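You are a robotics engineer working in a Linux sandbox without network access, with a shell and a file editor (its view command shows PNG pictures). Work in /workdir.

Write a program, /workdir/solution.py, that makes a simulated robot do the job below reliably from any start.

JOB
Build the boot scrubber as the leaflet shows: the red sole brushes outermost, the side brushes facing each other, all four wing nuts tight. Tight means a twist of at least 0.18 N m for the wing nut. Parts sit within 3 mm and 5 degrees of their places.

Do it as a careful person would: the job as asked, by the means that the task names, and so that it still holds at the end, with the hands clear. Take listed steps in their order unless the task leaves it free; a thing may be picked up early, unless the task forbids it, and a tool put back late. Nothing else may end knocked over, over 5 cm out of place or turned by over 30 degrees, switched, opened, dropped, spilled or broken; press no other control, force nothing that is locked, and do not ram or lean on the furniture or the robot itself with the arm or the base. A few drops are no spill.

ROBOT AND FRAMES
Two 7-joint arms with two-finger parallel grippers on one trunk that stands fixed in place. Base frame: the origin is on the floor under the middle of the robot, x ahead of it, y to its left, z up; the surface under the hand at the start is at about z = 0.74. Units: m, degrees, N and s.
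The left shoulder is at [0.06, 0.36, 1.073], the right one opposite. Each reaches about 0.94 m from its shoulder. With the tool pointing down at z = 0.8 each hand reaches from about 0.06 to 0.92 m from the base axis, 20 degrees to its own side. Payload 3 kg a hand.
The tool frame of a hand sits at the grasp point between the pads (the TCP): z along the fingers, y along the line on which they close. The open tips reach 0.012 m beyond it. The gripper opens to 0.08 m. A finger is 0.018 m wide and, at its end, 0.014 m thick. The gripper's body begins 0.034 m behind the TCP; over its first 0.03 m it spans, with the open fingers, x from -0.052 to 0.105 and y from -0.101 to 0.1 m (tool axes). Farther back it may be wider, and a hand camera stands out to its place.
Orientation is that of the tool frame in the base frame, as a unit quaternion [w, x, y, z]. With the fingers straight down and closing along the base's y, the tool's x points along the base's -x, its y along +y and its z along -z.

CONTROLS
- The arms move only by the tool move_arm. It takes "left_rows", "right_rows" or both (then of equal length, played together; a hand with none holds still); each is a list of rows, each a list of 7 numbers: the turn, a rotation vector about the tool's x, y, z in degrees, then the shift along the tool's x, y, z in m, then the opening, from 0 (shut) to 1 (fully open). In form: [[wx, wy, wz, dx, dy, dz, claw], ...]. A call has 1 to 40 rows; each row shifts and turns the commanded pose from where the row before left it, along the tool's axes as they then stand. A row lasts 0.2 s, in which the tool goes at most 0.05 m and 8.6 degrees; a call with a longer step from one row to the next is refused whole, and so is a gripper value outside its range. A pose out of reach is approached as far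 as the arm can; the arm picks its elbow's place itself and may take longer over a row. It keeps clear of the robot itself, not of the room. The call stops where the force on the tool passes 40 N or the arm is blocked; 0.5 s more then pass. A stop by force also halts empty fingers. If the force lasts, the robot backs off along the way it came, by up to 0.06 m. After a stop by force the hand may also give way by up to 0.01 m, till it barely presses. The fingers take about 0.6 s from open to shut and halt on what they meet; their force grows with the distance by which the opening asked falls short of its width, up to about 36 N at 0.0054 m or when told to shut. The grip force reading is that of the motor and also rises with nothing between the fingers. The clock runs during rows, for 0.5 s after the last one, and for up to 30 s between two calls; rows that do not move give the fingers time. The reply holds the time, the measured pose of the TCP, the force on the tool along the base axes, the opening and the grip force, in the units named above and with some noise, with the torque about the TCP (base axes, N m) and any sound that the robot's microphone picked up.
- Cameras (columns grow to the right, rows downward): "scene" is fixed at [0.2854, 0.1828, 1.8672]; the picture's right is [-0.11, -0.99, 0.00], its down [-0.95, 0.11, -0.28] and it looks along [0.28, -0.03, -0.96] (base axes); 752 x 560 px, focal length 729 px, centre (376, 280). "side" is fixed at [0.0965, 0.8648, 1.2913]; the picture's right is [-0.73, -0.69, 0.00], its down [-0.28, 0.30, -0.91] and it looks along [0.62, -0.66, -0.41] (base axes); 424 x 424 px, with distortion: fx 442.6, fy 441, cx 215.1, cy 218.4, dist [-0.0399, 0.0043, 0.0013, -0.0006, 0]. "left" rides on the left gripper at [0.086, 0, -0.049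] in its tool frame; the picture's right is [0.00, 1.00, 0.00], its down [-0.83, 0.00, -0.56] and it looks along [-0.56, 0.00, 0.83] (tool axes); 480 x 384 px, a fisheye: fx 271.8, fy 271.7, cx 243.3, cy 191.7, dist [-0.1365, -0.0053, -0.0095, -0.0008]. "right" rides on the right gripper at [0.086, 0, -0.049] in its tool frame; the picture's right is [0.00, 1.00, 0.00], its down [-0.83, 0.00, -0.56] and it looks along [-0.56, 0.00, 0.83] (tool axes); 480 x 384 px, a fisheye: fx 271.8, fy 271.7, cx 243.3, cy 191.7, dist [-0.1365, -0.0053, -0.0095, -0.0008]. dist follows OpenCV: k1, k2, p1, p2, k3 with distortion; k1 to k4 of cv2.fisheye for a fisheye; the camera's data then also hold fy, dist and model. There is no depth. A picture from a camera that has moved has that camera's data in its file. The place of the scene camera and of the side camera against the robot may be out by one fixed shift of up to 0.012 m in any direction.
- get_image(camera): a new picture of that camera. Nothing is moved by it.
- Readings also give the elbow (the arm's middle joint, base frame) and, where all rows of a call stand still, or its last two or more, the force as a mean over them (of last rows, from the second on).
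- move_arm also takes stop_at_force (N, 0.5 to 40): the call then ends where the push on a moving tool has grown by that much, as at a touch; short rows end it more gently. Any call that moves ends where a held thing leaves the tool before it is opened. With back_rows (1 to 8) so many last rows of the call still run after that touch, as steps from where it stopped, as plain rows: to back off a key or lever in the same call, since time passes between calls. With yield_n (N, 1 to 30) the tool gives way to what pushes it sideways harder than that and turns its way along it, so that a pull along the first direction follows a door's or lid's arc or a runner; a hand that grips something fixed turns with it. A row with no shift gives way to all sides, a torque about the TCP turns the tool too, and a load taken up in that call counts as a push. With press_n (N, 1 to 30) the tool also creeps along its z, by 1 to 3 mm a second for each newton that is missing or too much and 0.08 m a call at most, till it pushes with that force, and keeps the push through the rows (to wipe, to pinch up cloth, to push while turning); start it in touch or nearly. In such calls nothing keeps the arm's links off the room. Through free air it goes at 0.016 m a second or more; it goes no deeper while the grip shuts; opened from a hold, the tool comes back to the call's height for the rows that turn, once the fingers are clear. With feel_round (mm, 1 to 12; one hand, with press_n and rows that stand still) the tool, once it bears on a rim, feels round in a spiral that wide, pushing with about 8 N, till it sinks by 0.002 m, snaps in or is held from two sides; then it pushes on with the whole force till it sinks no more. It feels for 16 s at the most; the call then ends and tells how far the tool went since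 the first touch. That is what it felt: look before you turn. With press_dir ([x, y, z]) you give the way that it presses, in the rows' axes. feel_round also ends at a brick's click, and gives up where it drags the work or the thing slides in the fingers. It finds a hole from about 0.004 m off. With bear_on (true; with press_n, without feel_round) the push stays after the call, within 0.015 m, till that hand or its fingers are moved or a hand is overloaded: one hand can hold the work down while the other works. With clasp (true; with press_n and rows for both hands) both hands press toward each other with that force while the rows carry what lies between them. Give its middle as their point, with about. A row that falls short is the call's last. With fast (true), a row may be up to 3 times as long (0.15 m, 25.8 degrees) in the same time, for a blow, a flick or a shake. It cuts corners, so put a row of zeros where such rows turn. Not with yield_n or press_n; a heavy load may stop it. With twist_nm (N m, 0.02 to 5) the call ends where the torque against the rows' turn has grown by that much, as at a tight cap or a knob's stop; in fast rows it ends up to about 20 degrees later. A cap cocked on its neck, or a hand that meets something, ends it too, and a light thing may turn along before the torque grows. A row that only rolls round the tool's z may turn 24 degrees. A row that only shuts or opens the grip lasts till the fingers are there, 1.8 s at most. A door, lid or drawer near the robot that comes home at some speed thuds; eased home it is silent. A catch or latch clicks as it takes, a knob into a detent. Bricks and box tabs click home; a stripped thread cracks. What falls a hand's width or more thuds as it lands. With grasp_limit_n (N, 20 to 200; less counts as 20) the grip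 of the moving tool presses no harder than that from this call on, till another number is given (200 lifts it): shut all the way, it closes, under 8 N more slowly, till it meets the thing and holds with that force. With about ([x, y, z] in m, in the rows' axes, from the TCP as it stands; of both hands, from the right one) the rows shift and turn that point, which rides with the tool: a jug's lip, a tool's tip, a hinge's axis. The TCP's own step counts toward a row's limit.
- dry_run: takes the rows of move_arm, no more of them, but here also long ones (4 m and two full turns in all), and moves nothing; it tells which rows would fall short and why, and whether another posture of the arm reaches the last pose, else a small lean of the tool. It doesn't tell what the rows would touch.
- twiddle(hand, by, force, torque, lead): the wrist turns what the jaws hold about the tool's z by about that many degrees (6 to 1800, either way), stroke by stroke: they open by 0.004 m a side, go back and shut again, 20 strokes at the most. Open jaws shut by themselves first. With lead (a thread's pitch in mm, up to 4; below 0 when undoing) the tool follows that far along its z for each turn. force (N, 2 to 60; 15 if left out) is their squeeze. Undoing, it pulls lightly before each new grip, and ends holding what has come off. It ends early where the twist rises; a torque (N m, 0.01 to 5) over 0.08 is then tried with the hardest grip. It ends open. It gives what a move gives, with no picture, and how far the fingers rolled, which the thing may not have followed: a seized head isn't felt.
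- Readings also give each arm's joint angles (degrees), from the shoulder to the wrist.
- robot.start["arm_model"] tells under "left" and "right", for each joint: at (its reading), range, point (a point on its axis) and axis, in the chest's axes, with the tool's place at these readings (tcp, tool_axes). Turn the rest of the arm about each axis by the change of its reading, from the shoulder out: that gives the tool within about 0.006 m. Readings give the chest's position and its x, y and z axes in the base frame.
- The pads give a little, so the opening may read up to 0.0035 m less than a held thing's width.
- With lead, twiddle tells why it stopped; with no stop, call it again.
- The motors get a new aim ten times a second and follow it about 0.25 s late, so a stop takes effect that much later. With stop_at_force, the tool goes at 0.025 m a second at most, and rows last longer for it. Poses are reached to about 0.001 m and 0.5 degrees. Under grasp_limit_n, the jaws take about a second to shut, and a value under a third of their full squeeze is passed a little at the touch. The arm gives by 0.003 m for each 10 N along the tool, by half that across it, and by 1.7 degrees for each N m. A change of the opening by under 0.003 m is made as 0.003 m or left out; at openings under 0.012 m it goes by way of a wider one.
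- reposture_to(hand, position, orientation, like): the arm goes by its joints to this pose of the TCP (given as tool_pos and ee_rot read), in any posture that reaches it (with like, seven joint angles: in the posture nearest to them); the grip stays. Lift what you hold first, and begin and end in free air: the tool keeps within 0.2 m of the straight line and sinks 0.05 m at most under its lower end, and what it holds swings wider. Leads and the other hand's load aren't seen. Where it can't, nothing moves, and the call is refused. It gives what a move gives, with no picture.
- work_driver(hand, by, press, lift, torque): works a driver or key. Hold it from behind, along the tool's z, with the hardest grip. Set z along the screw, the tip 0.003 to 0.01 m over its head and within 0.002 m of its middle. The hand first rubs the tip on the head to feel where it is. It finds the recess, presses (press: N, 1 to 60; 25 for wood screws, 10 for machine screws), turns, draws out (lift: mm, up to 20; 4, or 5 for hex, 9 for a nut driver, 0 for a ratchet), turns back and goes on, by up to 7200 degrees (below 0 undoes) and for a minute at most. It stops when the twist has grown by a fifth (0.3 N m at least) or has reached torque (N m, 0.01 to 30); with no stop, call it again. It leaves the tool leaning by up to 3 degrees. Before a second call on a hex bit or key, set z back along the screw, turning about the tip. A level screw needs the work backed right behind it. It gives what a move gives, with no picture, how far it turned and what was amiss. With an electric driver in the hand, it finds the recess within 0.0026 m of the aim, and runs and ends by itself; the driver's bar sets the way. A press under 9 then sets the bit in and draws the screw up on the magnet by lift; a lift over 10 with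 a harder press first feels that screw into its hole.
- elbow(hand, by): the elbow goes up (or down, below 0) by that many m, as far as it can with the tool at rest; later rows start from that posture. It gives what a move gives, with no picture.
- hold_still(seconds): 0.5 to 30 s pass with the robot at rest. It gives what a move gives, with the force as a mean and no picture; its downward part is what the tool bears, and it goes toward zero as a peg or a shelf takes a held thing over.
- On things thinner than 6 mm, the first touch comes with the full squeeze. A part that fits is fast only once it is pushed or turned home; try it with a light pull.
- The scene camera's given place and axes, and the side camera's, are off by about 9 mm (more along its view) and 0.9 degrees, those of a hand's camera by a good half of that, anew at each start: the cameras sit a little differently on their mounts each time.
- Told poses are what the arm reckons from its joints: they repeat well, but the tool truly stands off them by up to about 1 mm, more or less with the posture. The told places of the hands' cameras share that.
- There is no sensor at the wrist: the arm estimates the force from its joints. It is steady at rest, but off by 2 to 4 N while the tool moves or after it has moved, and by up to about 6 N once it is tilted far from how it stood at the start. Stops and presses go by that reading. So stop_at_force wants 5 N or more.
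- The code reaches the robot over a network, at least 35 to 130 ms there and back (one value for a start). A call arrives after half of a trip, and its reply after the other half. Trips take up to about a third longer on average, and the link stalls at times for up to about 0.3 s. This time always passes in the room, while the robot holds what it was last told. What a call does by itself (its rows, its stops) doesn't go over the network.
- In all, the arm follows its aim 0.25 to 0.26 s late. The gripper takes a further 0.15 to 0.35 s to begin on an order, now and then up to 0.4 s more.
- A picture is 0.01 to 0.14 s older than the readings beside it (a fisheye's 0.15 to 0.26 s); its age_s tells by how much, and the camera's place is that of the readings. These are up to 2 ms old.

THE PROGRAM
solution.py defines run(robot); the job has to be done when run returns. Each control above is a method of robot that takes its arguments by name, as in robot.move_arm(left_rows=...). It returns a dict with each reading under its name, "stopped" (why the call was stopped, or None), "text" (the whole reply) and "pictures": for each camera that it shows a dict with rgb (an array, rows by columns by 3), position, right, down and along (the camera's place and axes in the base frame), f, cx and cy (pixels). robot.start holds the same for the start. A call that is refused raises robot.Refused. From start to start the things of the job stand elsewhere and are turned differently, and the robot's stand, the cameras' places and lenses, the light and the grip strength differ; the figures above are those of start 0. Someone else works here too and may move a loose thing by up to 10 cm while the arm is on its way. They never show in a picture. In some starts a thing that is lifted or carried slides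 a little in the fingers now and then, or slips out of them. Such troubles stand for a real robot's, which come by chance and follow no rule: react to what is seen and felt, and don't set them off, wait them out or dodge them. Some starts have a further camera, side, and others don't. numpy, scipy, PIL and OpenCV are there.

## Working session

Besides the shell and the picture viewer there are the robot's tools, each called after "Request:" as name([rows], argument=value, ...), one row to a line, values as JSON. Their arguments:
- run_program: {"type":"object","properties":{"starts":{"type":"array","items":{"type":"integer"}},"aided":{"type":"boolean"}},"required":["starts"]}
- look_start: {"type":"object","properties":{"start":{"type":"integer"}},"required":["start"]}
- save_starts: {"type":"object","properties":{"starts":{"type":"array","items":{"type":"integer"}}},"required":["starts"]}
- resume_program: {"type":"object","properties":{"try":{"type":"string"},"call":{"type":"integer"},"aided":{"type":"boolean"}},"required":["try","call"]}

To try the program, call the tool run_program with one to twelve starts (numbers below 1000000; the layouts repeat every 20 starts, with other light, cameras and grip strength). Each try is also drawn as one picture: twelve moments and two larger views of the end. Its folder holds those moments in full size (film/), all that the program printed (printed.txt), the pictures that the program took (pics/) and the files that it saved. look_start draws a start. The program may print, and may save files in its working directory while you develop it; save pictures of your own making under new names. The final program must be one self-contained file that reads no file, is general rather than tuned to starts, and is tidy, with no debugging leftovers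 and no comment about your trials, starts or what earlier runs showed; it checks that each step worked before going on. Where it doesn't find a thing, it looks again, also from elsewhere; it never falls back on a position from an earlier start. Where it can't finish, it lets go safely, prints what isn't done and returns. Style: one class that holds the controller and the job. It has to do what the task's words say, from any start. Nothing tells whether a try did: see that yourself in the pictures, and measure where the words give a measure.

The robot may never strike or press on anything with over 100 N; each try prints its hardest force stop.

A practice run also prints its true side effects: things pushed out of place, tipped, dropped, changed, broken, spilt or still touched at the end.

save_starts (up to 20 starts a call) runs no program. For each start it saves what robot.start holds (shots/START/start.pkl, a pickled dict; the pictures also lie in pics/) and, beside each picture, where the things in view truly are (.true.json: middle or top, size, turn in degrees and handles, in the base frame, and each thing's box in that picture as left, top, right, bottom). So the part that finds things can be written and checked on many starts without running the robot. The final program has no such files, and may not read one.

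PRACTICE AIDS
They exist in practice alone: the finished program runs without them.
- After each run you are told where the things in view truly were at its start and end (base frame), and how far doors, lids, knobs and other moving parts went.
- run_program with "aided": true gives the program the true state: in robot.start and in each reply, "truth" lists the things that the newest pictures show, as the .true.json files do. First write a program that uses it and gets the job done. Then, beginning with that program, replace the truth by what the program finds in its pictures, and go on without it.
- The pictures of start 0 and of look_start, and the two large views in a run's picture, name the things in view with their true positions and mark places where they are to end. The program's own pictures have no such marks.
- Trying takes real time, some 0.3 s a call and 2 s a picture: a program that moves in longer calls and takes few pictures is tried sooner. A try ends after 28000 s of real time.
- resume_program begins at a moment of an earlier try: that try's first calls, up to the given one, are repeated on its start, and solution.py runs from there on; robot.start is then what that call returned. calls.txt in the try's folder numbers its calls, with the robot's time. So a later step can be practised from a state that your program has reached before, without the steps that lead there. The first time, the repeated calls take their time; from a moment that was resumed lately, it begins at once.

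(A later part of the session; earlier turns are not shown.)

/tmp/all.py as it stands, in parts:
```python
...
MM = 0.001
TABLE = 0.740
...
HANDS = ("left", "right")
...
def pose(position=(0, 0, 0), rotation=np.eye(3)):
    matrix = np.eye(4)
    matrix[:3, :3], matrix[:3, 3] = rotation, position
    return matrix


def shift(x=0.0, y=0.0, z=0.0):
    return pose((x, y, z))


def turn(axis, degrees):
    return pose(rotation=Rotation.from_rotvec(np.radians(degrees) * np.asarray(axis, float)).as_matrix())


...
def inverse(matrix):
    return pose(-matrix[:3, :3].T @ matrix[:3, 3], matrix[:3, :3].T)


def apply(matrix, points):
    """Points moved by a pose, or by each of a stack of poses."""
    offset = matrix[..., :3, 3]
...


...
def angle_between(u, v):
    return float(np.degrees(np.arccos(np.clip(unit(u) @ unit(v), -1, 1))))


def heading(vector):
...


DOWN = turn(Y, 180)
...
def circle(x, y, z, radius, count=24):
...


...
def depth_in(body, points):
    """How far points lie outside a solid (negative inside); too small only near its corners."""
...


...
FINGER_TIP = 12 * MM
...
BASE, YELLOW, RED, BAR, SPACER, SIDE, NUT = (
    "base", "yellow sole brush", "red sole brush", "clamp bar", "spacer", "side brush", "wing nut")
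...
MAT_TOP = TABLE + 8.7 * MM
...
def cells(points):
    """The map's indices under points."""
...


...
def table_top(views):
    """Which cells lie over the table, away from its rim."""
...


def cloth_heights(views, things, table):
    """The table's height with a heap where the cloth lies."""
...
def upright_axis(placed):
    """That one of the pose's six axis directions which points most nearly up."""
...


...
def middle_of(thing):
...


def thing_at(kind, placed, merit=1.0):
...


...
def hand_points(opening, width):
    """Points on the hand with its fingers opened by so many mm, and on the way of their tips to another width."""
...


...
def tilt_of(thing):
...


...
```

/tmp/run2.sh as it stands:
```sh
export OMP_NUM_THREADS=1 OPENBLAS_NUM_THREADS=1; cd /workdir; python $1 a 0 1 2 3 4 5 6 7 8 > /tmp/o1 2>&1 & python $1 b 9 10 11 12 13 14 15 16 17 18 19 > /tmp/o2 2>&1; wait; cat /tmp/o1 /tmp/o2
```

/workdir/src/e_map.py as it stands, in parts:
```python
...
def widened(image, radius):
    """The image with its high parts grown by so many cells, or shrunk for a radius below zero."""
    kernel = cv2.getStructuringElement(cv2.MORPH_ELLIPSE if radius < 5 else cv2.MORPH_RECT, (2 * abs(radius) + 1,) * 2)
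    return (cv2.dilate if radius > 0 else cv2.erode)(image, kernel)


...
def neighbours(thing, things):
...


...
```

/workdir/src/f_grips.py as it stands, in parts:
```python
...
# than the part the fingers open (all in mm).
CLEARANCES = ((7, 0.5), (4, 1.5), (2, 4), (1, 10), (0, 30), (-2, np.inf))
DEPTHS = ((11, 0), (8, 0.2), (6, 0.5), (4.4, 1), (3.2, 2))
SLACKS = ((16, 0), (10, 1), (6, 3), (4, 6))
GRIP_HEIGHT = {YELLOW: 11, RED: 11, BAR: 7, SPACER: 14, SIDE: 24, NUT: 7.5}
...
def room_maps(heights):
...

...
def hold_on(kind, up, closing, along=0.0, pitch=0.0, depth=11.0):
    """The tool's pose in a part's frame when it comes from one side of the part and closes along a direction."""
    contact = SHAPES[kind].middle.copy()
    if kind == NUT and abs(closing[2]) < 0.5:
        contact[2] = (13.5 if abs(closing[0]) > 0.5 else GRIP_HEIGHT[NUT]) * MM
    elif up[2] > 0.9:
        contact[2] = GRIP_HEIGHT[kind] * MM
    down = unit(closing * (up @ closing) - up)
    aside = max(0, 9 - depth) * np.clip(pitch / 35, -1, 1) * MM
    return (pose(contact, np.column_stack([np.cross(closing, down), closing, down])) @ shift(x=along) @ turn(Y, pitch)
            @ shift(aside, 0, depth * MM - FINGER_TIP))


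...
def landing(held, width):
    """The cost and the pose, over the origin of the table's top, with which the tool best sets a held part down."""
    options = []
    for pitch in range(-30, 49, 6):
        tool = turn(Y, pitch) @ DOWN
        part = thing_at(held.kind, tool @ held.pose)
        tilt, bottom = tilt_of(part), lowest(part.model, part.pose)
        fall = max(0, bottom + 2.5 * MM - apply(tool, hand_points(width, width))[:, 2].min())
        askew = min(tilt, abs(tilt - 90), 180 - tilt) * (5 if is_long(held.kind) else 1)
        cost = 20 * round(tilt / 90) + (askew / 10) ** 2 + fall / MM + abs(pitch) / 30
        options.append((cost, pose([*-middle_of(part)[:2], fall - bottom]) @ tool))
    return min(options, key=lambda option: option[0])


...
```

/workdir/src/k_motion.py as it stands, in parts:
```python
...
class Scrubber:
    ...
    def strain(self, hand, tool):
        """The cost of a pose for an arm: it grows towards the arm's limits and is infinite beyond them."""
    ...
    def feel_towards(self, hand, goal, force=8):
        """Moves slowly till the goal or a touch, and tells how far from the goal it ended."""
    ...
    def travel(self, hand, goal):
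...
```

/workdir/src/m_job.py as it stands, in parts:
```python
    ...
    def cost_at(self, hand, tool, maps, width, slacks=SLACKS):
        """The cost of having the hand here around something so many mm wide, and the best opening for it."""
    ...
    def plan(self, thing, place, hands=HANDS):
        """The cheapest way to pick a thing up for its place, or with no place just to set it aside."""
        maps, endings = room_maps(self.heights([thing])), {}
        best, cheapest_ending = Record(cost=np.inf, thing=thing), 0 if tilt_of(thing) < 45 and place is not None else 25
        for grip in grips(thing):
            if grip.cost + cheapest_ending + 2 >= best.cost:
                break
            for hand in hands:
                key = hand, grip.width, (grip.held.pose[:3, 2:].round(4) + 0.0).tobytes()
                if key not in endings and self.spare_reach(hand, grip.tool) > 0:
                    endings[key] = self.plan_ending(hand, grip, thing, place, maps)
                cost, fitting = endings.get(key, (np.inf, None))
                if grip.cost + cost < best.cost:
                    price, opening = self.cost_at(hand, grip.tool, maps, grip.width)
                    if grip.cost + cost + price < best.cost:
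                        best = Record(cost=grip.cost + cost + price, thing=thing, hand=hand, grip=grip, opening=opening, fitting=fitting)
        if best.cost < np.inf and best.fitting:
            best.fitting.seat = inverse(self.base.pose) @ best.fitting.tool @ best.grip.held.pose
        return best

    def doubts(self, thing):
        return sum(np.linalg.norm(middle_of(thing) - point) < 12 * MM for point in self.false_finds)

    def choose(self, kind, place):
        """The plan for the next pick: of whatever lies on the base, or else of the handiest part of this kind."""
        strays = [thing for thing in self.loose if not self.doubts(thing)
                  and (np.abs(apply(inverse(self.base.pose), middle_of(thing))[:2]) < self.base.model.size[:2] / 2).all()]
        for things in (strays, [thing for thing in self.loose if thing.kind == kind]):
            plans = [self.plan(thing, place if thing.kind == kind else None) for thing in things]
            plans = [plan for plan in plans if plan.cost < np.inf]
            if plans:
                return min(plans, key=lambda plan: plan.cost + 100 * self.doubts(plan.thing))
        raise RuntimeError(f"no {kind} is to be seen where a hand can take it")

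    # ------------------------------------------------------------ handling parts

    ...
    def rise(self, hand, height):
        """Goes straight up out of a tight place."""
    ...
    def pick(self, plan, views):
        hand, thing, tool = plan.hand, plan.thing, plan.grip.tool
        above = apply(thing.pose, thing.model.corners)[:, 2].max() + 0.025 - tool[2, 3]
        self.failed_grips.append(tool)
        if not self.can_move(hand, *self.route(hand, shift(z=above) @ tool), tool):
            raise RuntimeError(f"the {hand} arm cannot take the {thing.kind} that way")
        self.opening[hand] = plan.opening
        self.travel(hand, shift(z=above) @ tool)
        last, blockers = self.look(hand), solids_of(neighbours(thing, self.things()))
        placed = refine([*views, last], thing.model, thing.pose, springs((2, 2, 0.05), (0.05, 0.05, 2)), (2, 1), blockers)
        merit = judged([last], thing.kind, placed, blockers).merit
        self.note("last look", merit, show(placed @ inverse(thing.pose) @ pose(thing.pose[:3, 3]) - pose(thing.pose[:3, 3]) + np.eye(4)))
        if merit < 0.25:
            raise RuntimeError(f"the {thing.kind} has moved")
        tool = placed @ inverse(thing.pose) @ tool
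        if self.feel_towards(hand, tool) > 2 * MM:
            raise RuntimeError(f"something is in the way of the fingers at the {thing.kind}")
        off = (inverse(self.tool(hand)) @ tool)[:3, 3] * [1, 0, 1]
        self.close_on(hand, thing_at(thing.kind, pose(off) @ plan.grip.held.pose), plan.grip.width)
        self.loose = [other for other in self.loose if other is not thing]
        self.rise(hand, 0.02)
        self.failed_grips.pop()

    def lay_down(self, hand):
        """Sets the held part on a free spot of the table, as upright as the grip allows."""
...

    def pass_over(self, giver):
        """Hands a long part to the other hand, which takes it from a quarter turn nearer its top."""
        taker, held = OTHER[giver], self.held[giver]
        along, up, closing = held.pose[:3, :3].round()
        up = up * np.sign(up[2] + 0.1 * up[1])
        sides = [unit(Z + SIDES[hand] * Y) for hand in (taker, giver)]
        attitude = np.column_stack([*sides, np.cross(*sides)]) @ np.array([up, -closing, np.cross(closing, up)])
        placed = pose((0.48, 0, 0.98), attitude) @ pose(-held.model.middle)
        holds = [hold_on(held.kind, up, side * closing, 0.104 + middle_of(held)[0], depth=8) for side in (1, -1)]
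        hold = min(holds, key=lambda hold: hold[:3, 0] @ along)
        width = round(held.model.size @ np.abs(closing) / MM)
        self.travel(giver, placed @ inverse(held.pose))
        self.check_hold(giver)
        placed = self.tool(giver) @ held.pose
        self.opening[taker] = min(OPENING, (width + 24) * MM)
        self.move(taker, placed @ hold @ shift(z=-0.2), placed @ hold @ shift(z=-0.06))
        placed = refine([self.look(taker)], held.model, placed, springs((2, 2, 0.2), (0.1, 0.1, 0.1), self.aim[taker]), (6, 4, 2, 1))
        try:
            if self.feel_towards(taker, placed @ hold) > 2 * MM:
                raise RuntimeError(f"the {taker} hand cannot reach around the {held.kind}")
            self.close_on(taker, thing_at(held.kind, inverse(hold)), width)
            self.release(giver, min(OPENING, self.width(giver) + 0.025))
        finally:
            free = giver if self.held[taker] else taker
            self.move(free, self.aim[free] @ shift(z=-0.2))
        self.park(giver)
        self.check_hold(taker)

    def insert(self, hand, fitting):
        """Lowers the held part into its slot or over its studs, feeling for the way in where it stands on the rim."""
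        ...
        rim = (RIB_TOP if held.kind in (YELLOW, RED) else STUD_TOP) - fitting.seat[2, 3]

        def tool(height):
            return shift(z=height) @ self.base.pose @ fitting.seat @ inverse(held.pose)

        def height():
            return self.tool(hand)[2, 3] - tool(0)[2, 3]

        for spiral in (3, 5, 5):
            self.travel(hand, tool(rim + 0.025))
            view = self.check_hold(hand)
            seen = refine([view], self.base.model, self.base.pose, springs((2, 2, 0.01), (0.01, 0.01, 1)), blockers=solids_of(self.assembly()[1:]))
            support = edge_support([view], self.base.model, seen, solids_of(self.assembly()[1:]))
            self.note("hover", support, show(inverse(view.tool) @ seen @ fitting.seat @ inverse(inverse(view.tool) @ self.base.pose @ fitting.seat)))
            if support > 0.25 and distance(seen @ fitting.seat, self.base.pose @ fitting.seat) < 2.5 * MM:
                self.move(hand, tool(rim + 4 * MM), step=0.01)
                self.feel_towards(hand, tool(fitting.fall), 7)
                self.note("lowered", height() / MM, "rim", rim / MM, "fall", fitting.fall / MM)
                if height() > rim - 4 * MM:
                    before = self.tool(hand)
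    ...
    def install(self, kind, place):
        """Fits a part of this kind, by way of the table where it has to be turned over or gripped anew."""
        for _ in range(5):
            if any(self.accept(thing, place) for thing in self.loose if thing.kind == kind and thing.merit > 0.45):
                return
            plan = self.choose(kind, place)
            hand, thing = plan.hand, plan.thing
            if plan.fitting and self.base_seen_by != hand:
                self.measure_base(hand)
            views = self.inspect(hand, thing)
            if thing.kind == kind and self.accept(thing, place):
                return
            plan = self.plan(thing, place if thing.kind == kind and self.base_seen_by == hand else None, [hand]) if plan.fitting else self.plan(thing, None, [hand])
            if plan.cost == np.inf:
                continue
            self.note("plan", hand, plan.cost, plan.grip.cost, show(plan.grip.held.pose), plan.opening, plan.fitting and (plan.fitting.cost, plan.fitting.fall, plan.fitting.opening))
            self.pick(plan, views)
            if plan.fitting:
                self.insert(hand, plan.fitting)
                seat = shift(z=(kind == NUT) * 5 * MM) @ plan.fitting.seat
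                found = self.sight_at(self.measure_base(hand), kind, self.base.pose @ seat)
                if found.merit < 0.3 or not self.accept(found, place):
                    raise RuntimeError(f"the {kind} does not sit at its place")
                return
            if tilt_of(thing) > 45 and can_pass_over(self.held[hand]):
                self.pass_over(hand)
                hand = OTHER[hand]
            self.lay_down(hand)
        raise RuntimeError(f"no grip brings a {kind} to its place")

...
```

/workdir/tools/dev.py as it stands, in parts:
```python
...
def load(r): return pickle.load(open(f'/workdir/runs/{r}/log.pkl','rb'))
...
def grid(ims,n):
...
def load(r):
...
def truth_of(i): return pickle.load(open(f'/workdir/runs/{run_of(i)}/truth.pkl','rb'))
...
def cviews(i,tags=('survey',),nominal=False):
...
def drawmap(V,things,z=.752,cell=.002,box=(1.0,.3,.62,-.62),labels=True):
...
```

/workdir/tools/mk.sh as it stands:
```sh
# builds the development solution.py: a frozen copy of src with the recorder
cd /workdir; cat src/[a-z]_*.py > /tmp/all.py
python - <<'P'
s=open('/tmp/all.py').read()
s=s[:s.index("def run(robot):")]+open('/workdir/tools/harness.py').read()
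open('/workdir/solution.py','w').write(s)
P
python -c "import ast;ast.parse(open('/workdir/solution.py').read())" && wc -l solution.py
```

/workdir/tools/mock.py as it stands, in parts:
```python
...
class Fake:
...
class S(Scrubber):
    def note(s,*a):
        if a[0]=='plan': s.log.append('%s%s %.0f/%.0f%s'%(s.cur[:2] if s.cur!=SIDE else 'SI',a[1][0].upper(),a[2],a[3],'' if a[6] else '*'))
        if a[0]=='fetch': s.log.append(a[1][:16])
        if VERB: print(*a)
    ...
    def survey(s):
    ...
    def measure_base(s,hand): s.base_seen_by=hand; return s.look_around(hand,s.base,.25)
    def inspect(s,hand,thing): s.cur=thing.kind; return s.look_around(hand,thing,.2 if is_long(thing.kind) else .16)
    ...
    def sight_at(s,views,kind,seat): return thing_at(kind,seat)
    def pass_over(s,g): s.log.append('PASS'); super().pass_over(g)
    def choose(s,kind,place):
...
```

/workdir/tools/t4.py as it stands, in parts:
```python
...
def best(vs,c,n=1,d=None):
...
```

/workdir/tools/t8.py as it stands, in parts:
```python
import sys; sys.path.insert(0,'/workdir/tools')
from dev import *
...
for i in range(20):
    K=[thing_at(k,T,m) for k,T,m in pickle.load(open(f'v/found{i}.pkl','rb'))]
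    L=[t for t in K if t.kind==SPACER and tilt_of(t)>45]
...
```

View /workdir/v/a.png

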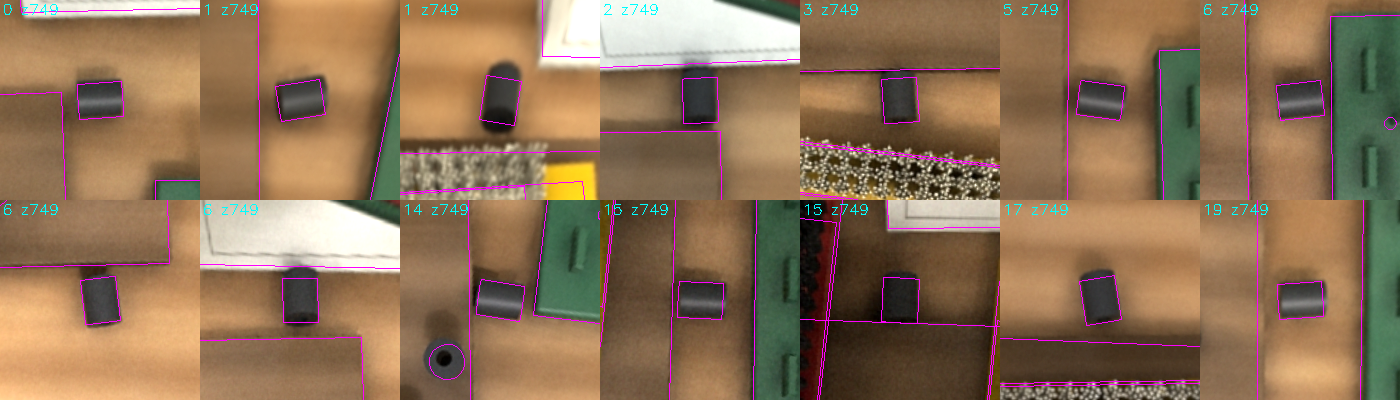

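```bash
cd /workdir; python - <<'E'
p='src/f_grips.py'; s=open(p).read()
s=s.replace('''        contact[2] = GRIP_HEIGHT[kind] * MM
    down''','''        contact[2] = GRIP_HEIGHT[kind] * MM
    elif abs(closing[2]) > 0.5 and kind != NUT:
        contact += 5.7 * MM * up
    down''')
open(p,'w').write(s)
E
sed -i 's/python $1 a/python $1 ${2:-a}/; s/python $1 b/python $1 ${2:-b}/' /tmp/run2.sh; timeout 570 bash /tmp/run2.sh tools/mock.py q
```

```text
The boot scrubber is built.
0 cpu 41 sim 1233 [-70.  -0.   0.]|yeL 1/0|yeL 43/10*|PASS|yeR 13/1|reL 7/1|reL 13/1|clR 5/1|clR 8/1|spL 3/0|spL 3/0|spL 3/0|spL 47/2*|spL 35/3*|spL 3/0|SIR 1/0|SIR 4/2|wiR 6/1|wiR 35/4*|wiR 4/1|wiR 35/4*|wiL 5/1|wiR 46/1*|wiR 36/6*|wiL 5/1
The boot scrubber is built.
1 cpu 37 sim 1252 [-200.   -0.    |yeL 2/0|yeL 14/2|reL 7/1|reL 8/1|clR 5/1|clR 7/1|spL 3/0|spR 3/0|spL 37/3*|spL 3/0|spL 37/5*|spL 4/0|SIR 2/0|SIR 4/0|wiR 5/1|wiR 46/1*|wiL 42/3*|wiL 5/1|wiR 50/4*|wiR 35/4*|wiR 4/1|wiR 85/6*|wiR 35/4*|wiR 4/1
The boot scrubber is built.
2 cpu 36 sim 1051 [ 0. -0.  0.] rv|yeL 2/0|yeL 7/1|reL 7/1|reL 7/1|clR 5/1|clR 7/1|spL 3/0|spL 3/0|spL 3/0|spL 37/3*|spL 4/0|SIR 1/0|SIR 1/0|wiR 5/1|wiR 5/1|wiR 35/4*|wiR 4/1|wiR 35/4*|wiR 4/1
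Trying again: no clamp bar is to be seen where a hand can take it.
resurvey
3 cpu 29 sim 228 [-40.  -0.   0.]|yeL 2/1|yeL 9/3|reL 9/3|reL 8/2|clR 5/1
The boot scrubber is built.
4 cpu 35 sim 1025 [-30.  -0.   0.]|yeL 1/0|yeL 27/5|reL 7/1|reL 7/1|clR 5/1|clR 8/1|spL 3/0|spL 3/0|spL 3/0|spL 3/0|SIR 1/0|SIR 4/0|wiR 4/1|wiR 5/1|wiR 4/1|wiR 46/1*|wiR 36/6*|wiL 5/1
The boot scrubber is built.
5 cpu 41 sim 1235 [-20.  -0.   0.]|yeL 1/0|yeL 34/3*|PASS|yeR 8/2|reL 7/1|reL 8/2|clR 5/1|clR 7/1|spL 4/0|spL 4/0|spL 3/0|spL 36/3*|spL 3/0|SIR 1/0|SIR 1/0|wiR 35/4*|wiR 4/1|wiR 37/6*|wiR 4/1|wiR 41/2*|wiR 4/1|wiR 46/1*|wiR 35/4*|wiR 4/1
The boot scrubber is built.
6 cpu 37 sim 1183 [-60. -20.   0.]|yeL 2/1|yeL 9/3|reL 8/2|reL 7/1|clR 5/1|clR 7/2|spL 3/0|spL 35/5*|spL 3/0|spL 35/3*|spL 3/0|spL 38/5*|spL 3/0|SIR 1/0|SIR 1/0|wiR 20/1|wiR 35/4*|wiR 4/1|wiR 35/4*|wiL 5/1|wiR 44/3*|wiR 5/1
Trying again: no clamp bar is to be seen where a hand can take it.
resurvey
7 cpu 27 sim 205 [ 0. -0.  0.] rv|yeL 1/0|yeL 7/1|reL 8/2|reL 7/1|clR 5/1
The boot scrubber is built.
8 cpu 41 sim 1138 [-60. -20.   0.]|yeL 1/0|yeL 34/3*|PASS|yeR 8/2|reL 7/1|reL 8/2|clR 5/1|clR 7/1|spR 4/0|spL 4/0|spL 5/2|spL 5/0|SIR 2/0|SIR 4/1|wiR 4/1|wiR 9/1|wiR 35/4*|wiR 4/1|wiR 51/3*|wiR 35/4*|wiR 4/1
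The boot scrubber is built.
9 cpu 30 sim 1042 [-100.   -0.    |yeL 1/0|yeL 7/1|reL 8/1|reL 7/1|clR 5/1|clR 7/1|spL 3/0|spL 3/0|spL 3/0|spL 3/0|SIR 1/0|SIR 4/0|wiR 4/1|wiR 5/1|wiR 26/0*|wiR 4/1|wiR 35/4*|wiL 5/1
The boot scrubber is built.
10 cpu 31 sim 1048 [-70.  -0.   0.]|yeL 1/0|yeL 7/1|reL 8/2|reL 7/1|clR 5/1|clR 7/1|spL 3/0|spL 3/0|spL 3/0|spL 5/1|SIR 1/0|SIR 3/0|wiR 4/1|wiR 5/1|wiR 35/4*|wiR 4/1|wiR 35/4*|wiR 4/1
The boot scrubber is built.
11 cpu 28 sim 1006 [-40.  -0.   0.]|yeL 1/0|yeL 7/1|reL 7/1|reL 7/1|clR 5/1|clR 7/1|spL 3/0|spL 3/0|spL 3/0|spL 3/0|SIR 1/0|SIR 3/0|wiR 4/1|wiR 4/1|wiR 6/1|wiR 35/4*|wiR 5/1
The boot scrubber is built.
12 cpu 39 sim 1093 [-40.  10.   0.]|yeL 1/0|yeL 7/1|reL 7/1|reL 7/1|clR 5/1|clR 7/1|spL 3/0|spL 3/0|spL 3/0|spL 5/2|SIR 1/0|SIR 3/0|wiR 4/1|wiR 36/4*|wiR 4/1|wiR 37/6*|wiR 4/1|wiR 46/1*|wiR 36/6*|wiR 4/1
The boot scrubber is built.
13 cpu 43 sim 1024 [ 0. -0.  0.] rv|yeL 2/0|yeL 7/1|reL 8/2|reL 7/1|clR 5/1|clR 8/1|spL 4/0|spL 4/0|spL 3/0|spL 5/2|SIR 1/0|SIR 1/0|wiR 4/1|wiR 4/1|wiR 39/4*|wiR 4/1|wiR 40/3*|wiR 5/1
The boot scrubber is built.
14 cpu 40 sim 1120 [-50.  -0.   0.]|yeL 1/0|yeL 8/2|reL 15/2|reL 7/1|clR 5/1|clR 7/1|spL 3/0|spL 3/0|spL 3/0|spL 36/3*|spL 3/0|SIR 1/0|SIR 1/0|wiR 5/1|wiR 35/4*|wiL 5/1|wiR 35/4*|wiR 4/1|wiR 35/4*|wiR 4/1
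The boot scrubber is built.
15 cpu 39 sim 1181 [-70.  -0.   0.]|yeL 1/0|yeL 8/2|reL 7/1|reL 8/2|clR 5/1|clL 8/1|spL 3/0|spL 3/0|spL 36/3*|spL 3/0|spL 36/4*|spL 3/0|SIR 1/0|SIR 2/0|wiR 35/4*|wiR 4/1|wiR 35/4*|wiR 4/1|wiR 37/4*|wiL 5/1|wiR 43/3*|wiL 5/1
Trying again: no wing nut is to be seen where a hand can take it.
resurvey
16 cpu 32 sim 780 [-40.  -0.   0.]|yeL 2/0|yeL 7/1|reL 7/1|reL 8/2|clR 5/1|clR 7/1|spR 4/0|spL 4/0|spL 3/0|spL 3/0|SIR 2/0|SIR 1/0|wiR 4/1|wiR 35/4*|wiR 4/1
Trying again: no wing nut is to be seen where a hand can take it.
resurvey
17 cpu 41 sim 954 [ 0. -0.  0.] rv|yeL 2/0|yeL 7/1|reL 7/1|reL 7/1|clR 5/1|clR 7/1|spR 4/0|spL 4/0|spL 4/1|spL 35/3*|spL 3/0|SIR 6/2|SIR 1/0|wiR 37/6*|wiR 4/1|wiR 37/6*|wiR 4/1|wiR 39/6*|wiR 4/1
The boot scrubber is built.
18 cpu 38 sim 1069 [-10.  -0.   0.]|yeL 1/0|yeL 8/2|reL 7/1|reL 8/1|clR 5/1|clR 7/2|spL 3/0|spR 4/0|spL 3/0|spL 5/1|SIR 3/0|SIR 3/0|wiR 4/1|wiR 35/4*|wiR 4/1|wiR 36/6*|wiR 4/1|wiR 40/3*|wiR 4/1
The boot scrubber is built.
19 cpu 31 sim 1064 [-50.  -0.   0.]|yeL 1/0|yeL 7/1|reL 8/2|reL 8/1|clR 5/1|clR 7/1|spR 4/0|spL 4/0|spL 3/0|spL 35/3*|spL 3/0|SIR 1/0|SIR 1/0|wiR 20/1|wiR 35/4*|wiR 4/1|wiR 35/4*|wiR 4/1|ADD|wiR 4/1
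```

```bash
cd /workdir; cat > tools/t9.py <<'E'
import sys; sys.path.insert(0,'/workdir/tools')
from dev import *
ims=[]
for i,sel in ((16,NUT),(17,NUT),(3,BAR),(7,BAR),(19,NUT),(1,NUT)):
    K=[thing_at(k,T,m) for k,T,m in pickle.load(open(f'v/found{i}.pkl','rb'))]
    V=cviews(i,('survey','wing nut')); L=[t for t in K if t.kind==sel]
    c=np.mean([middle_of(t) for t in L],0); S=[v for v in V if v.tag=='survey']
    if sel==NUT: c[0]+=.03
    box=(c[0]+.15,c[0]-.1499,c[1]+.1,c[1]-.0999); im=drawmap(V,K,.755,.0006,box,False); im=np.clip(im*1.4,0,255).astype(np.uint8); cv2.putText(im,'%d'%i,(2,14),0,.5,(255,255,0))
    G=cloth_heights(S,K,table_top(S)); P=np.stack(np.meshgrid(np.arange(box[0],box[1],-.0006),np.arange(box[2],box[3],-.0006),indexing='ij'),-1); m=(G[cells(P)]>TABLE+.003).astype(np.uint8)
    cv2.drawContours(im,cv2.findContours(m,cv2.RETR_LIST,cv2.CHAIN_APPROX_NONE)[0],-1,(0,255,0),1); ims.append(im)
    print(i,[(middle_of(t).round(3).tolist(),round(tilt_of(t))) for t in L],[(t['centre'],t['tilt']) for t in truth_of(i) if t['name']==sel])
cv2.imwrite('v/a.png',grid(ims,6))
E
OMP_NUM_THREADS=1 python tools/t9.py
```

```text
16 [([0.63, -0.461, 0.756], 90), ([0.683, -0.47, 0.758], 0), ([0.556, -0.516, 0.748], 137)] [([0.556, -0.515, 0.748], 137), ([0.629, -0.461, 0.756], 90), ([0.683, -0.47, 0.758], 0)]
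17 [([0.634, -0.423, 0.756], 90), ([0.584, -0.445, 0.756], 90), ([0.69, -0.405, 0.756], 90), ([0.701, -0.46, 0.748], 88)] [([0.584, -0.445, 0.756], 90), ([0.634, -0.423, 0.756], 90), ([0.69, -0.405, 0.756], 90)]
3 [([0.64, -0.234, 0.754], 0), ([0.585, -0.235, 0.754], 0)] [([0.584, -0.235, 0.754], 0), ([0.64, -0.235, 0.754], 0)]
7 [([0.534, -0.237, 0.754], 0), ([0.608, -0.242, 0.754], 0)] [([0.534, -0.236, 0.754], 0), ([0.607, -0.241, 0.754], 0)]
19 [([0.637, -0.407, 0.756], 90), ([0.76, -0.407, 0.756], 90), ([0.601, -0.418, 0.758], 0)] [([0.601, -0.42, 0.758], 0), ([0.638, -0.409, 0.756], 90), ([0.76, -0.409, 0.756], 90)]
1 [([0.862, -0.491, 0.756], 90), ([0.762, -0.468, 0.756], 90), ([0.717, -0.47, 0.758], 0), ([0.67, -0.516, 0.748], 92)] [([0.669, -0.516, 0.747], 90), ([0.717, -0.47, 0.758], 0), ([0.762, -0.468, 0.756], 90)]
```

View /workdir/v/a.png

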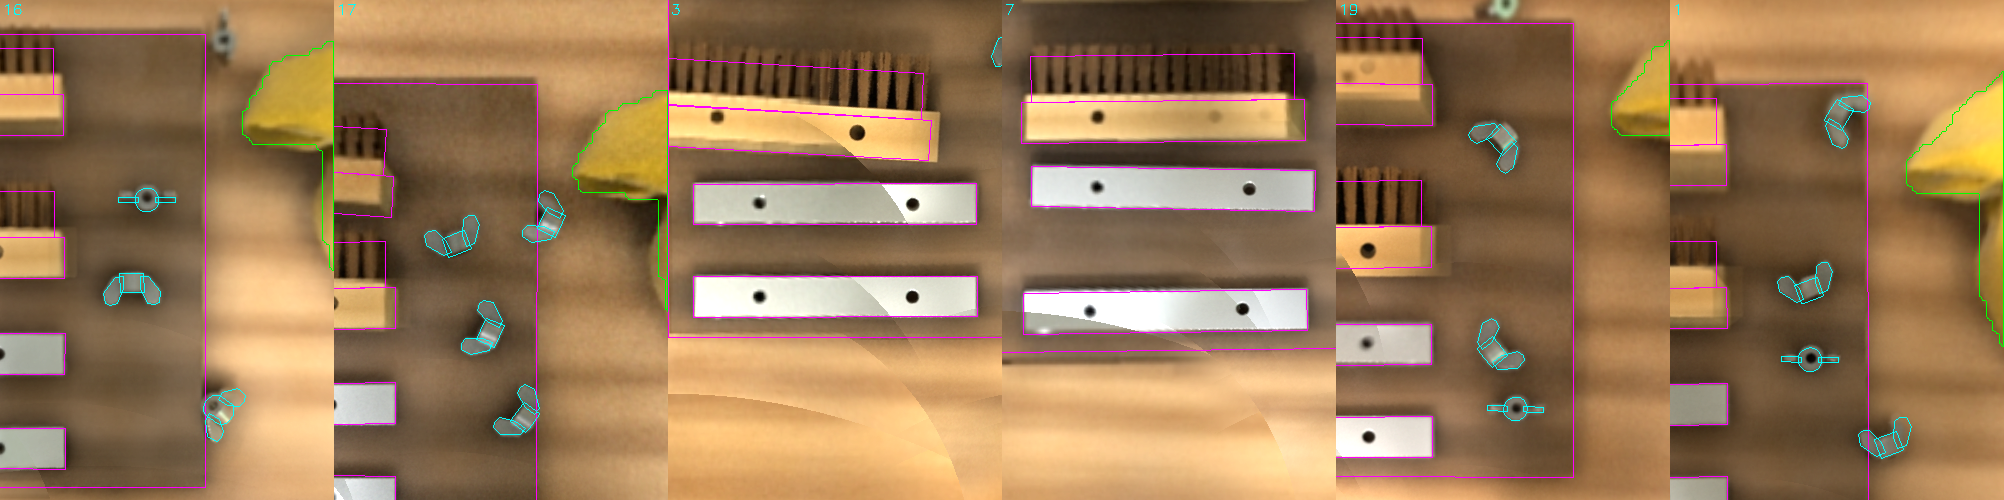

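```bash
cd /workdir; python - <<'E'
p='src/f_grips.py'; s=open(p).read()
s=s.replace("((7, 0.5), (4, 1.5), (2, 4), (1, 10), (0, 30), (-2, np.inf))","((7, 0.5), (4, 1.5), (2, 4), (1, 12), (0, np.inf))")
s+='''

def gap_between(thing, other):
    """About how far apart two things lie."""
    points = apply(inverse(other.pose) @ thing.pose, np.vstack([thing.model.points, thing.model.corners]))
    return min(depth_in(body, points).min() for body in other.model.solids)
'''
open(p,'w').write(s)
p='src/e_map.py'; s=open(p).read()
s=s.replace('''    """The image with its high parts grown by so many cells, or shrunk for a radius below zero."""
    kernel = cv2.getStructuringElement(cv2.MORPH_ELLIPSE if radius < 5 else cv2.MORPH_RECT, (2 * abs(radius) + 1,) * 2)
    return (cv2.dilate if radius > 0 else cv2.erode)(image, kernel)
''','''    """The image with its high parts grown by so many cells."""
    return cv2.dilate(image, cv2.getStructuringElement(cv2.MORPH_ELLIPSE if radius < 5 else cv2.MORPH_RECT, (2 * radius + 1,) * 2))
''')
open(p,'w').write(s)
p='src/m_job.py'; s=open(p).read()
s=s.replace('''        best, cheapest_ending = Record(cost=np.inf, thing=thing), 0 if tilt_of(thing) < 45 and place is not None else 25
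''','''        best = Record(cost=np.inf, thing=thing, hand=self.nearest_hand(thing), fitting=None, tight=True)
        cheapest_ending = 0 if tilt_of(thing) < 45 and place is not None else 25
''')
s=s.replace('''opening=opening, fitting=fitting)
        if best.cost < np.inf and best.fitting:''','''opening=opening, fitting=fitting,
                                      tight=price - self.strain(hand, grip.tool) > 11)
        if best.fitting:''')
s=s.replace('''    def doubts(self''','''    def nearest_hand(self, thing):
        return min(HANDS, key=lambda hand: np.linalg.norm(middle_of(thing) - self.shoulder[hand]))

    def doubts(self''')
old=s[s.index("        for things in (strays,"):s.index("    # ------------------------------------------------------------ handling parts")]
s=s.replace(old,'''        plans = [plan for plan in (self.plan(thing, place if thing.kind == kind else None) for thing in strays) if plan.cost < np.inf]
        plans = plans or [self.plan(thing, place) for thing in self.loose if thing.kind == kind]
        if not plans:
            raise RuntimeError(f"no {kind} is to be seen")
        return min(plans, key=lambda plan: min(plan.cost, 99) + 100 * self.doubts(plan.thing))

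''')
s=s.replace('''    def pass_over(self''','''    def set_aside_a_neighbour(self, thing):
        """Takes away a loose part that crowds this one, and tells whether there was one to take."""
        for other in sorted(neighbours(thing, self.loose), key=lambda other: gap_between(thing, other)):
            if gap_between(thing, other) < 0.03:
                plan = self.plan(other, None)
                if not plan.tight:
                    views = self.inspect(plan.hand, other)
                    plan = self.plan(other, None, [plan.hand])
                if not plan.tight:
                    self.pick(plan, views)
                    self.lay_down(plan.hand)
                    return True
        return False

    def push_free(self, hand, thing):
        """Pushes a part that no grip can take away from what it lies against, with the side of the shut fingers."""
        heights, corners, middle = self.heights([thing]), apply(thing.pose, thing.model.corners), middle_of(thing)
        maps, around, options = room_maps(heights), widened(heights, 15), [(np.inf, None, None)]
        for way, floor, yaw in product(circle(0, 0, 0, 1), (TABLE, MAT_TOP), (0, 180)):
            behind = ((middle - corners) @ way).max() + 13 * MM
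            start = pose([*(middle - behind * way)[:2], floor + FINGER_TIP + 2.2 * MM]) @ turn(Z, heading(way) + yaw) @ DOWN
            swept = corners + np.linspace(5 * MM, 0.03, 6)[:, None, None] * way
            if corners[:, 2].max() > floor + 4.5 * MM and (heights[cells(swept)] < swept[..., 2] + 3 * MM).all():
                cost = sum(self.cost_at(hand, pose(part * way) @ start, maps, 0, [(0, 0)])[0] for part in (0, 0.02, 0.04))
                options.append((cost + 30 * (around[cells(swept[-1])] > corners[:, 2].min() + 3 * MM).mean(), start, way))
        cost, start, way = min(options, key=lambda option: option[0])
        self.note("push", cost, way)
        if cost == np.inf:
            self.false_finds.append(middle)
            raise RuntimeError(f"no hand gets at the {thing.kind}")
        self.failed_grips.append(start)
        self.opening[hand] = 0
        self.travel(hand, shift(z=0.025) @ start)
        if self.feel_towards(hand, start) > 2 * MM:
            raise RuntimeError(f"something is in the way of the fingers at the {thing.kind}")
        self.feel_towards(hand, pose(0.04 * way) @ start)
        thing.pose = pose(0.03 * way) @ thing.pose
        self.rise(hand, 0.025)

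    def pass_over(self''')
old=s[s.index("            plan = self.plan(thing, place if thing.kind == kind and self.base_seen_by"):s.index('            self.note("plan"')]
s=s.replace(old,'''            plan = self.plan(thing, place if thing.kind == kind else None, [hand])
            if plan.tight and self.set_aside_a_neighbour(thing):
                continue
            if plan.cost == np.inf:
                self.push_free(hand, thing)
                continue
''')
s=s.replace("for _ in range(5):\n            if any(self.accept","for _ in range(7):\n            if any(self.accept")
s=s.replace('''        for spiral in (3, 5, 5):
''','''        for spiral in (3, 5, 5):
            if self.base_seen_by != hand:
                self.measure_base(hand)
''').replace('''                self.rise(hand, 0.02)
            self.measure_base(hand)
        else:''','''                self.rise(hand, 0.02)
            self.base_seen_by = None
        else:''')
open(p,'w').write(s)
E
sed -i "s/        if a\[0\]=='fetch'/        if a[0]=='push': s.log.append('PUSH %.0f %s'%(a[1],a[2][:2]))\n        if a[0]=='fetch'/; s/    def pass_over(s,g)/    def set_aside_a_neighbour(s,t):\n        r=super().set_aside_a_neighbour(t); s.log.append('ASIDE%d'%r); return r\n    def pass_over(s,g)/" tools/mock.py
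export OMP_NUM_THREADS=1; python tools/mock.py q 1 3 4 > /tmp/o1 2>&1 & python tools/mock.py q 7 16 17 > /tmp/o2 2>&1; wait; cat /tmp/o1 /tmp/o2
```

```text
The boot scrubber is built.
1 cpu 36 sim 1269 [-200.   -0.    |yeL 2/0|yeL 14/2|reL 7/1|reL 8/1|clR 5/1|clR 7/1|spL 3/0|spR 3/0|spL 37/3*|spL 3/0|spL 37/5*|spL 4/0|SIR 2/0|SIR 4/0|wiR 5/1|wiR 46/1*|wiL 42/3*|wiL 5/1|wiR 50/4*|wiR 35/4*|wiR 4/1|ASIDE0|PUSH 1 [ 0.71 -0.71]|wiR 49/3*|wiR 39/3*|wiR 4/1
The boot scrubber is built.
3 cpu 44 sim 1148 [-40.  -0.   0.]|yeL 2/1|yeL 9/3|reL 9/3|reL 8/2|clR 5/1|ASIDE1|clR 5/1|spL 3/0|spL 3/0|spL 3/0|spL 35/5*|spL 3/0|SIR 1/0|SIR 1/0|wiR 4/1|wiR 35/4*|wiR 4/1|wiR 35/4*|wiL 5/1|wiR 37/3*|wiR 5/1
The boot scrubber is built.
4 cpu 27 sim 1027 [-30.  -0.   0.]|yeL 1/0|yeL 28/12|reL 7/1|reL 7/1|clR 5/1|clR 8/1|spL 3/0|spL 3/0|spL 3/0|spL 3/0|SIR 1/0|SIR 4/0|wiR 4/1|wiR 5/1|wiR 4/1|wiR 46/1*|wiR 36/6*|wiL 5/1
The boot scrubber is built.
7 cpu 50 sim 1076 [ 0. -0.  0.] rv|yeL 1/0|yeL 7/1|reL 8/2|reL 7/1|clR 5/1|ASIDE1|clR 5/1|spL 3/0|spL 3/0|spL 3/0|spL 3/0|SIL 1/0|SIR 1/0|wiR 5/1|wiR 35/4*|wiR 4/1|wiR 35/4*|wiR 5/1|wiR 37/6*|wiR 5/1
Traceback (most recent call last):
  File "/workdir/tools/mock.py", line 59, in <module>
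    try: s.build()
         ~~~~~~~^^
  File "solution_all", line 1663, in build
  File "solution_all", line 1651, in attempt
  File "solution_all", line 1535, in install
  File "solution_all", line 1419, in push_free
  File "/workdir/tools/mock.py", line 32, in note
    if a[0]=='push': s.log.append('PUSH %.0f %s'%(a[1],a[2][:2]))
                                                       ~~~~^^^^
TypeError: 'NoneType' object is not subscriptable
```

```bash
cd /workdir; python - <<'E'
p='src/m_job.py'; s=open(p).read()
s=s.replace('''            swept = corners + np.linspace(5 * MM, 0.03, 6)[:, None, None] * way
            if corners[:, 2].max() > floor + 4.5 * MM and (heights[cells(swept)] < swept[..., 2] + 3 * MM).all():
''','''            swept = corners + np.linspace(0, 0.03, 7)[:, None, None] * way
            blocked = heights[cells(swept)] > swept[..., 2] + 3 * MM
            if corners[:, 2].max() > floor + 4.5 * MM and (blocked <= blocked[0]).all() and not blocked[-1].any():
''')
open(p,'w').write(s)
E
export OMP_NUM_THREADS=1; python tools/mock.py q 16 > /tmp/o1 2>&1 & python tools/mock.py q 17 > /tmp/o2 2>&1; wait; cat /tmp/o1 /tmp/o2; bash tools/mk.sh
```

```text
Traceback (most recent call last):
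  File "/workdir/tools/mock.py", line 59, in <module>
    try: s.build()
         ~~~~~~~^^
  File "solution_all", line 1664, in build
  File "solution_all", line 1652, in attempt
  File "solution_all", line 1536, in install
  File "solution_all", line 1420, in push_free
  File "/workdir/tools/mock.py", line 32, in note
    if a[0]=='push': s.log.append('PUSH %.0f %s'%(a[1],a[2][:2]))
                                                       ~~~~^^^^
TypeError: 'NoneType' object is not subscriptable
Traceback (most recent call last):
  File "/workdir/tools/mock.py", line 59, in <module>
    try: s.build()
         ~~~~~~~^^
  File "solution_all", line 1664, in build
  File "solution_all", line 1652, in attempt
  File "solution_all", line 1536, in install
  File "solution_all", line 1420, in push_free
  File "/workdir/tools/mock.py", line 32, in note
    if a[0]=='push': s.log.append('PUSH %.0f %s'%(a[1],a[2][:2]))
                                                       ~~~~^^^^
TypeError: 'NoneType' object is not subscriptable
1695 solution.py
```

```bash
cd /workdir; cat > tools/t10.py <<'E'
import sys; sys.argv=['','q']+sys.argv[1:]; sys.path.insert(0,'/workdir/tools')
from mock import *
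for i in (16,17):
    r=Fake(i); s=S(r); s.i=i; s.log=[]; s.survey(); s.loose=[t for t in s.loose if t.kind==NUT]; thing=min(s.loose,key=lambda t:middle_of(t)[2]); hand='right'
    heights, corners, middle = s.heights([thing]), apply(thing.pose, thing.model.corners), middle_of(thing); maps=room_maps(heights); print(middle*1000,corners[:,2].max(),corners[:,2].min(),[(m.kind,m.pose[2,3]) for m in s.scenery])
    for way in circle(0,0,0,1)[14:23]:
        floor=MAT_TOP; behind = ((middle - corners) @ way).max() + 13 * MM
        start = pose([*(middle - behind * way)[:2], floor + FINGER_TIP + 2.2 * MM]) @ turn(Z, heading(way) ) @ DOWN
        swept = corners + np.linspace(0, 0.03, 7)[:, None, None] * way
        blocked = heights[cells(swept)] > swept[..., 2] + 3 * MM
        P=apply(start,hand_points(0,0)); d=P[:,2]-heights[cells(P)]
        print(way,blocked.sum(1),(blocked <= blocked[0]).all(),[s.cost_at(hand, pose(part * way) @ start, maps, 0, [(0, 0)])[0] for part in (0, 0.02, 0.04)],d.min()*1000,hand_points(0,0)[d.argmin()]*1000)
E
python tools/t10.py 2>&1 | sed 's/np.float64//g' | cut -c1-200
```

```text
[ 555.9  -515.52  748.16] 0.7599407198499908 0.7393448619324225 [('leaflet', (0.7399996739095248)), ('wide mat', (0.7399997498446479)), ('square mat', (0.7399994563848321))]
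[-0.87 -0.5   0.  ] [0 0 0 0 0 0 0] True [inf, inf, inf] 2.2007521629333615 [ 7.5  0.  12. ]
[-0.71 -0.71  0.  ] [0 0 0 0 0 0 0] True [inf, inf, inf] 2.200692558288586 [ 7.5 14.  12. ]
[-0.5  -0.87  0.  ] [0 0 0 0 0 0 0] True [(3.2034909172348693), (2.979194569766496), (2.7509713325105354)] 2.200811767578137 [ 9.   9.8 12. ]
[-0.26 -0.97  0.  ] [0 0 0 0 0 0 0] True [(1.6281989212329406), (1.3952423860556356), (1.1628917956169005)] 2.2008713722229123 [ 9.  12.6 12. ]
[-0. -1.  0.] [0 0 0 0 0 0 0] True [(0.41744120228204246), (0.4055664824388439), (0.3939564452993567)] 2.2009309768676877 [-9.  12.6 12. ]
[ 0.26 -0.97  0.  ] [0 0 0 0 0 0 0] True [(0.33325041062210753), (0.32257967853329494), (0.31233684556372254)] 2.200990581512463 [-9.  12.6 12. ]
[ 0.5  -0.87  0.  ] [0 0 0 0 0 0 0] True [(0.24855105963010277), (0.23982652892688397), (0.23158359211750146)] 2.2010501861572385 [-9.  12.6 12. ]
[ 0.71 -0.71  0.  ] [0 0 0 0 0 0 0] True [(0.16199262210516985), (0.1559224220234983), (0.15025740737306428)] 2.201109790802014 [-9.  12.6 12. ]
[ 0.87 -0.5   0.  ] [0 0 0 0 0 0 0] True [(0.07407407232834672), (0.07119332232472829), (0.06852490263965237)] 2.2011693954467892 [-9.  12.6 12. ]
[ 700.66 -459.97  747.94] 0.7562678353177823 0.739757026328022 [('leaflet', (0.7400003627435661)), ('wide mat', (0.7400001610329029)), ('square mat', (0.7399996520064674))]
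[-0.87 -0.5   0.  ] [0 0 0 0 0 0 0] True [inf, inf, inf] 2.1998580932617307 [ 7.5  0.  12. ]
[-0.71 -0.71  0.  ] [0 0 0 0 0 0 0] True [inf, inf, inf] 2.1998580932617307 [ 9.  7. 12.]
[-0.5  -0.87  0.  ] [0 0 0 0 0 0 0] True [inf, inf, (3.686611031971717)] 2.199917697906506 [ 9.  7. 12.]
[-0.26 -0.97  0.  ] [0 0 0 0 0 0 0] True [(3.9731211780175384), (2.2886584596826953), (2.102900263201904)] 2.199917697906506 [ 7.5 14.  12. ]
[-0. -1.  0.] [0 0 0 0 0 2 2] False [(2.4124779129128524), (0.7268475175754525), (1.0428586576386711)] 2.1999773025512814 [ 9.  12.6 12. ]
[ 0.26 -0.97  0.  ] [0 0 0 0 2 4 8] False [(12.38064113875787), (0.37145467160034945), (0.8624892780480595)] 2.200036907196057 [-9.  12.6 12. ]
[ 0.5  -0.87  0.  ] [ 0  0  0  0  3 13 23] False [(12.295906676748578), (0.2879619604263567), (0.28031712870378134)] 2.200096511840832 [-9.  12.6 12. ]
[ 0.71 -0.71  0.  ] [ 0  0  0  0  4 12 31] False [(0.7097628040573529), (0.2036757460373241), (0.6978861400827329)] 2.2001561164856076 [-9.  12.6 12. ]
[ 0.87 -0.5   0.  ] [ 0  0  0  0  3 11 18] False [(0.12280149605849024), (0.11905779873458826), (inf)] 2.200215721130383 [-9.  12.6 12. ]
```

```bash
cd /workdir; python - <<'E'
p='src/f_grips.py'; s=open(p).read()
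s=s.replace("askew = min(tilt, abs(tilt - 90), 180 - tilt) * (5","askew = angle_between(upright_axis(part.pose), Z) * (5")
open(p,'w').write(s)
E
sed -i "s/%(a\[1\],a\[2\]\[:2\]))/%(a[1],a[2]))/" tools/mock.py; export OMP_NUM_THREADS=1; python tools/mock.py q 16 > /tmp/o1 2>&1 & python tools/mock.py q 17 > /tmp/o2 2>&1; wait; cat /tmp/o1 /tmp/o2 | sed 's/.*SIR//'; bash tools/mk.sh
```

```text
Trying again: no hand gets at the wing nut.
resurvey
 1/0|wiR 4/1|wiR 35/4*|wiR 4/1|ASIDE0|PUSH 0 [ 0.71 -0.71  0.  ]|ASIDE0|PUSH 0 [ 0.97 -0.26  0.  ]|ASIDE0|PUSH 0 [-0.97  0.26  0.  ]|ASIDE0|PUSH 0 [ 0.97 -0.26  0.  ]|ASIDE0|PUSH 0 [1. 0. 0.]|ASIDE0|PUSH 3 [ 0.97 -0.26  0.  ]|ASIDE0|PUSH inf None
Trying again: no hand gets at the wing nut.
resurvey
 1/0|wiR 37/6*|wiR 4/1|wiR 37/6*|wiR 4/1|wiR 39/6*|wiR 4/1|ASIDE0|PUSH 2 [-0.5  -0.87  0.  ]|ASIDE0|PUSH 23 [ 0.26 -0.97  0.  ]|ASIDE0|PUSH inf None
1695 solution.py
```

```bash
cd /workdir; sed -i 's/(4.4, 1), (3.2, 2))/(4.4, 1), (3.2, 2), (2.2, 6))/' src/f_grips.py; sed -i 's/(13.5 if abs(closing\[0\])/(13 if abs(closing[0])/' src/f_grips.py; bash tools/mk.sh
```

```text
1695 solution.py
```

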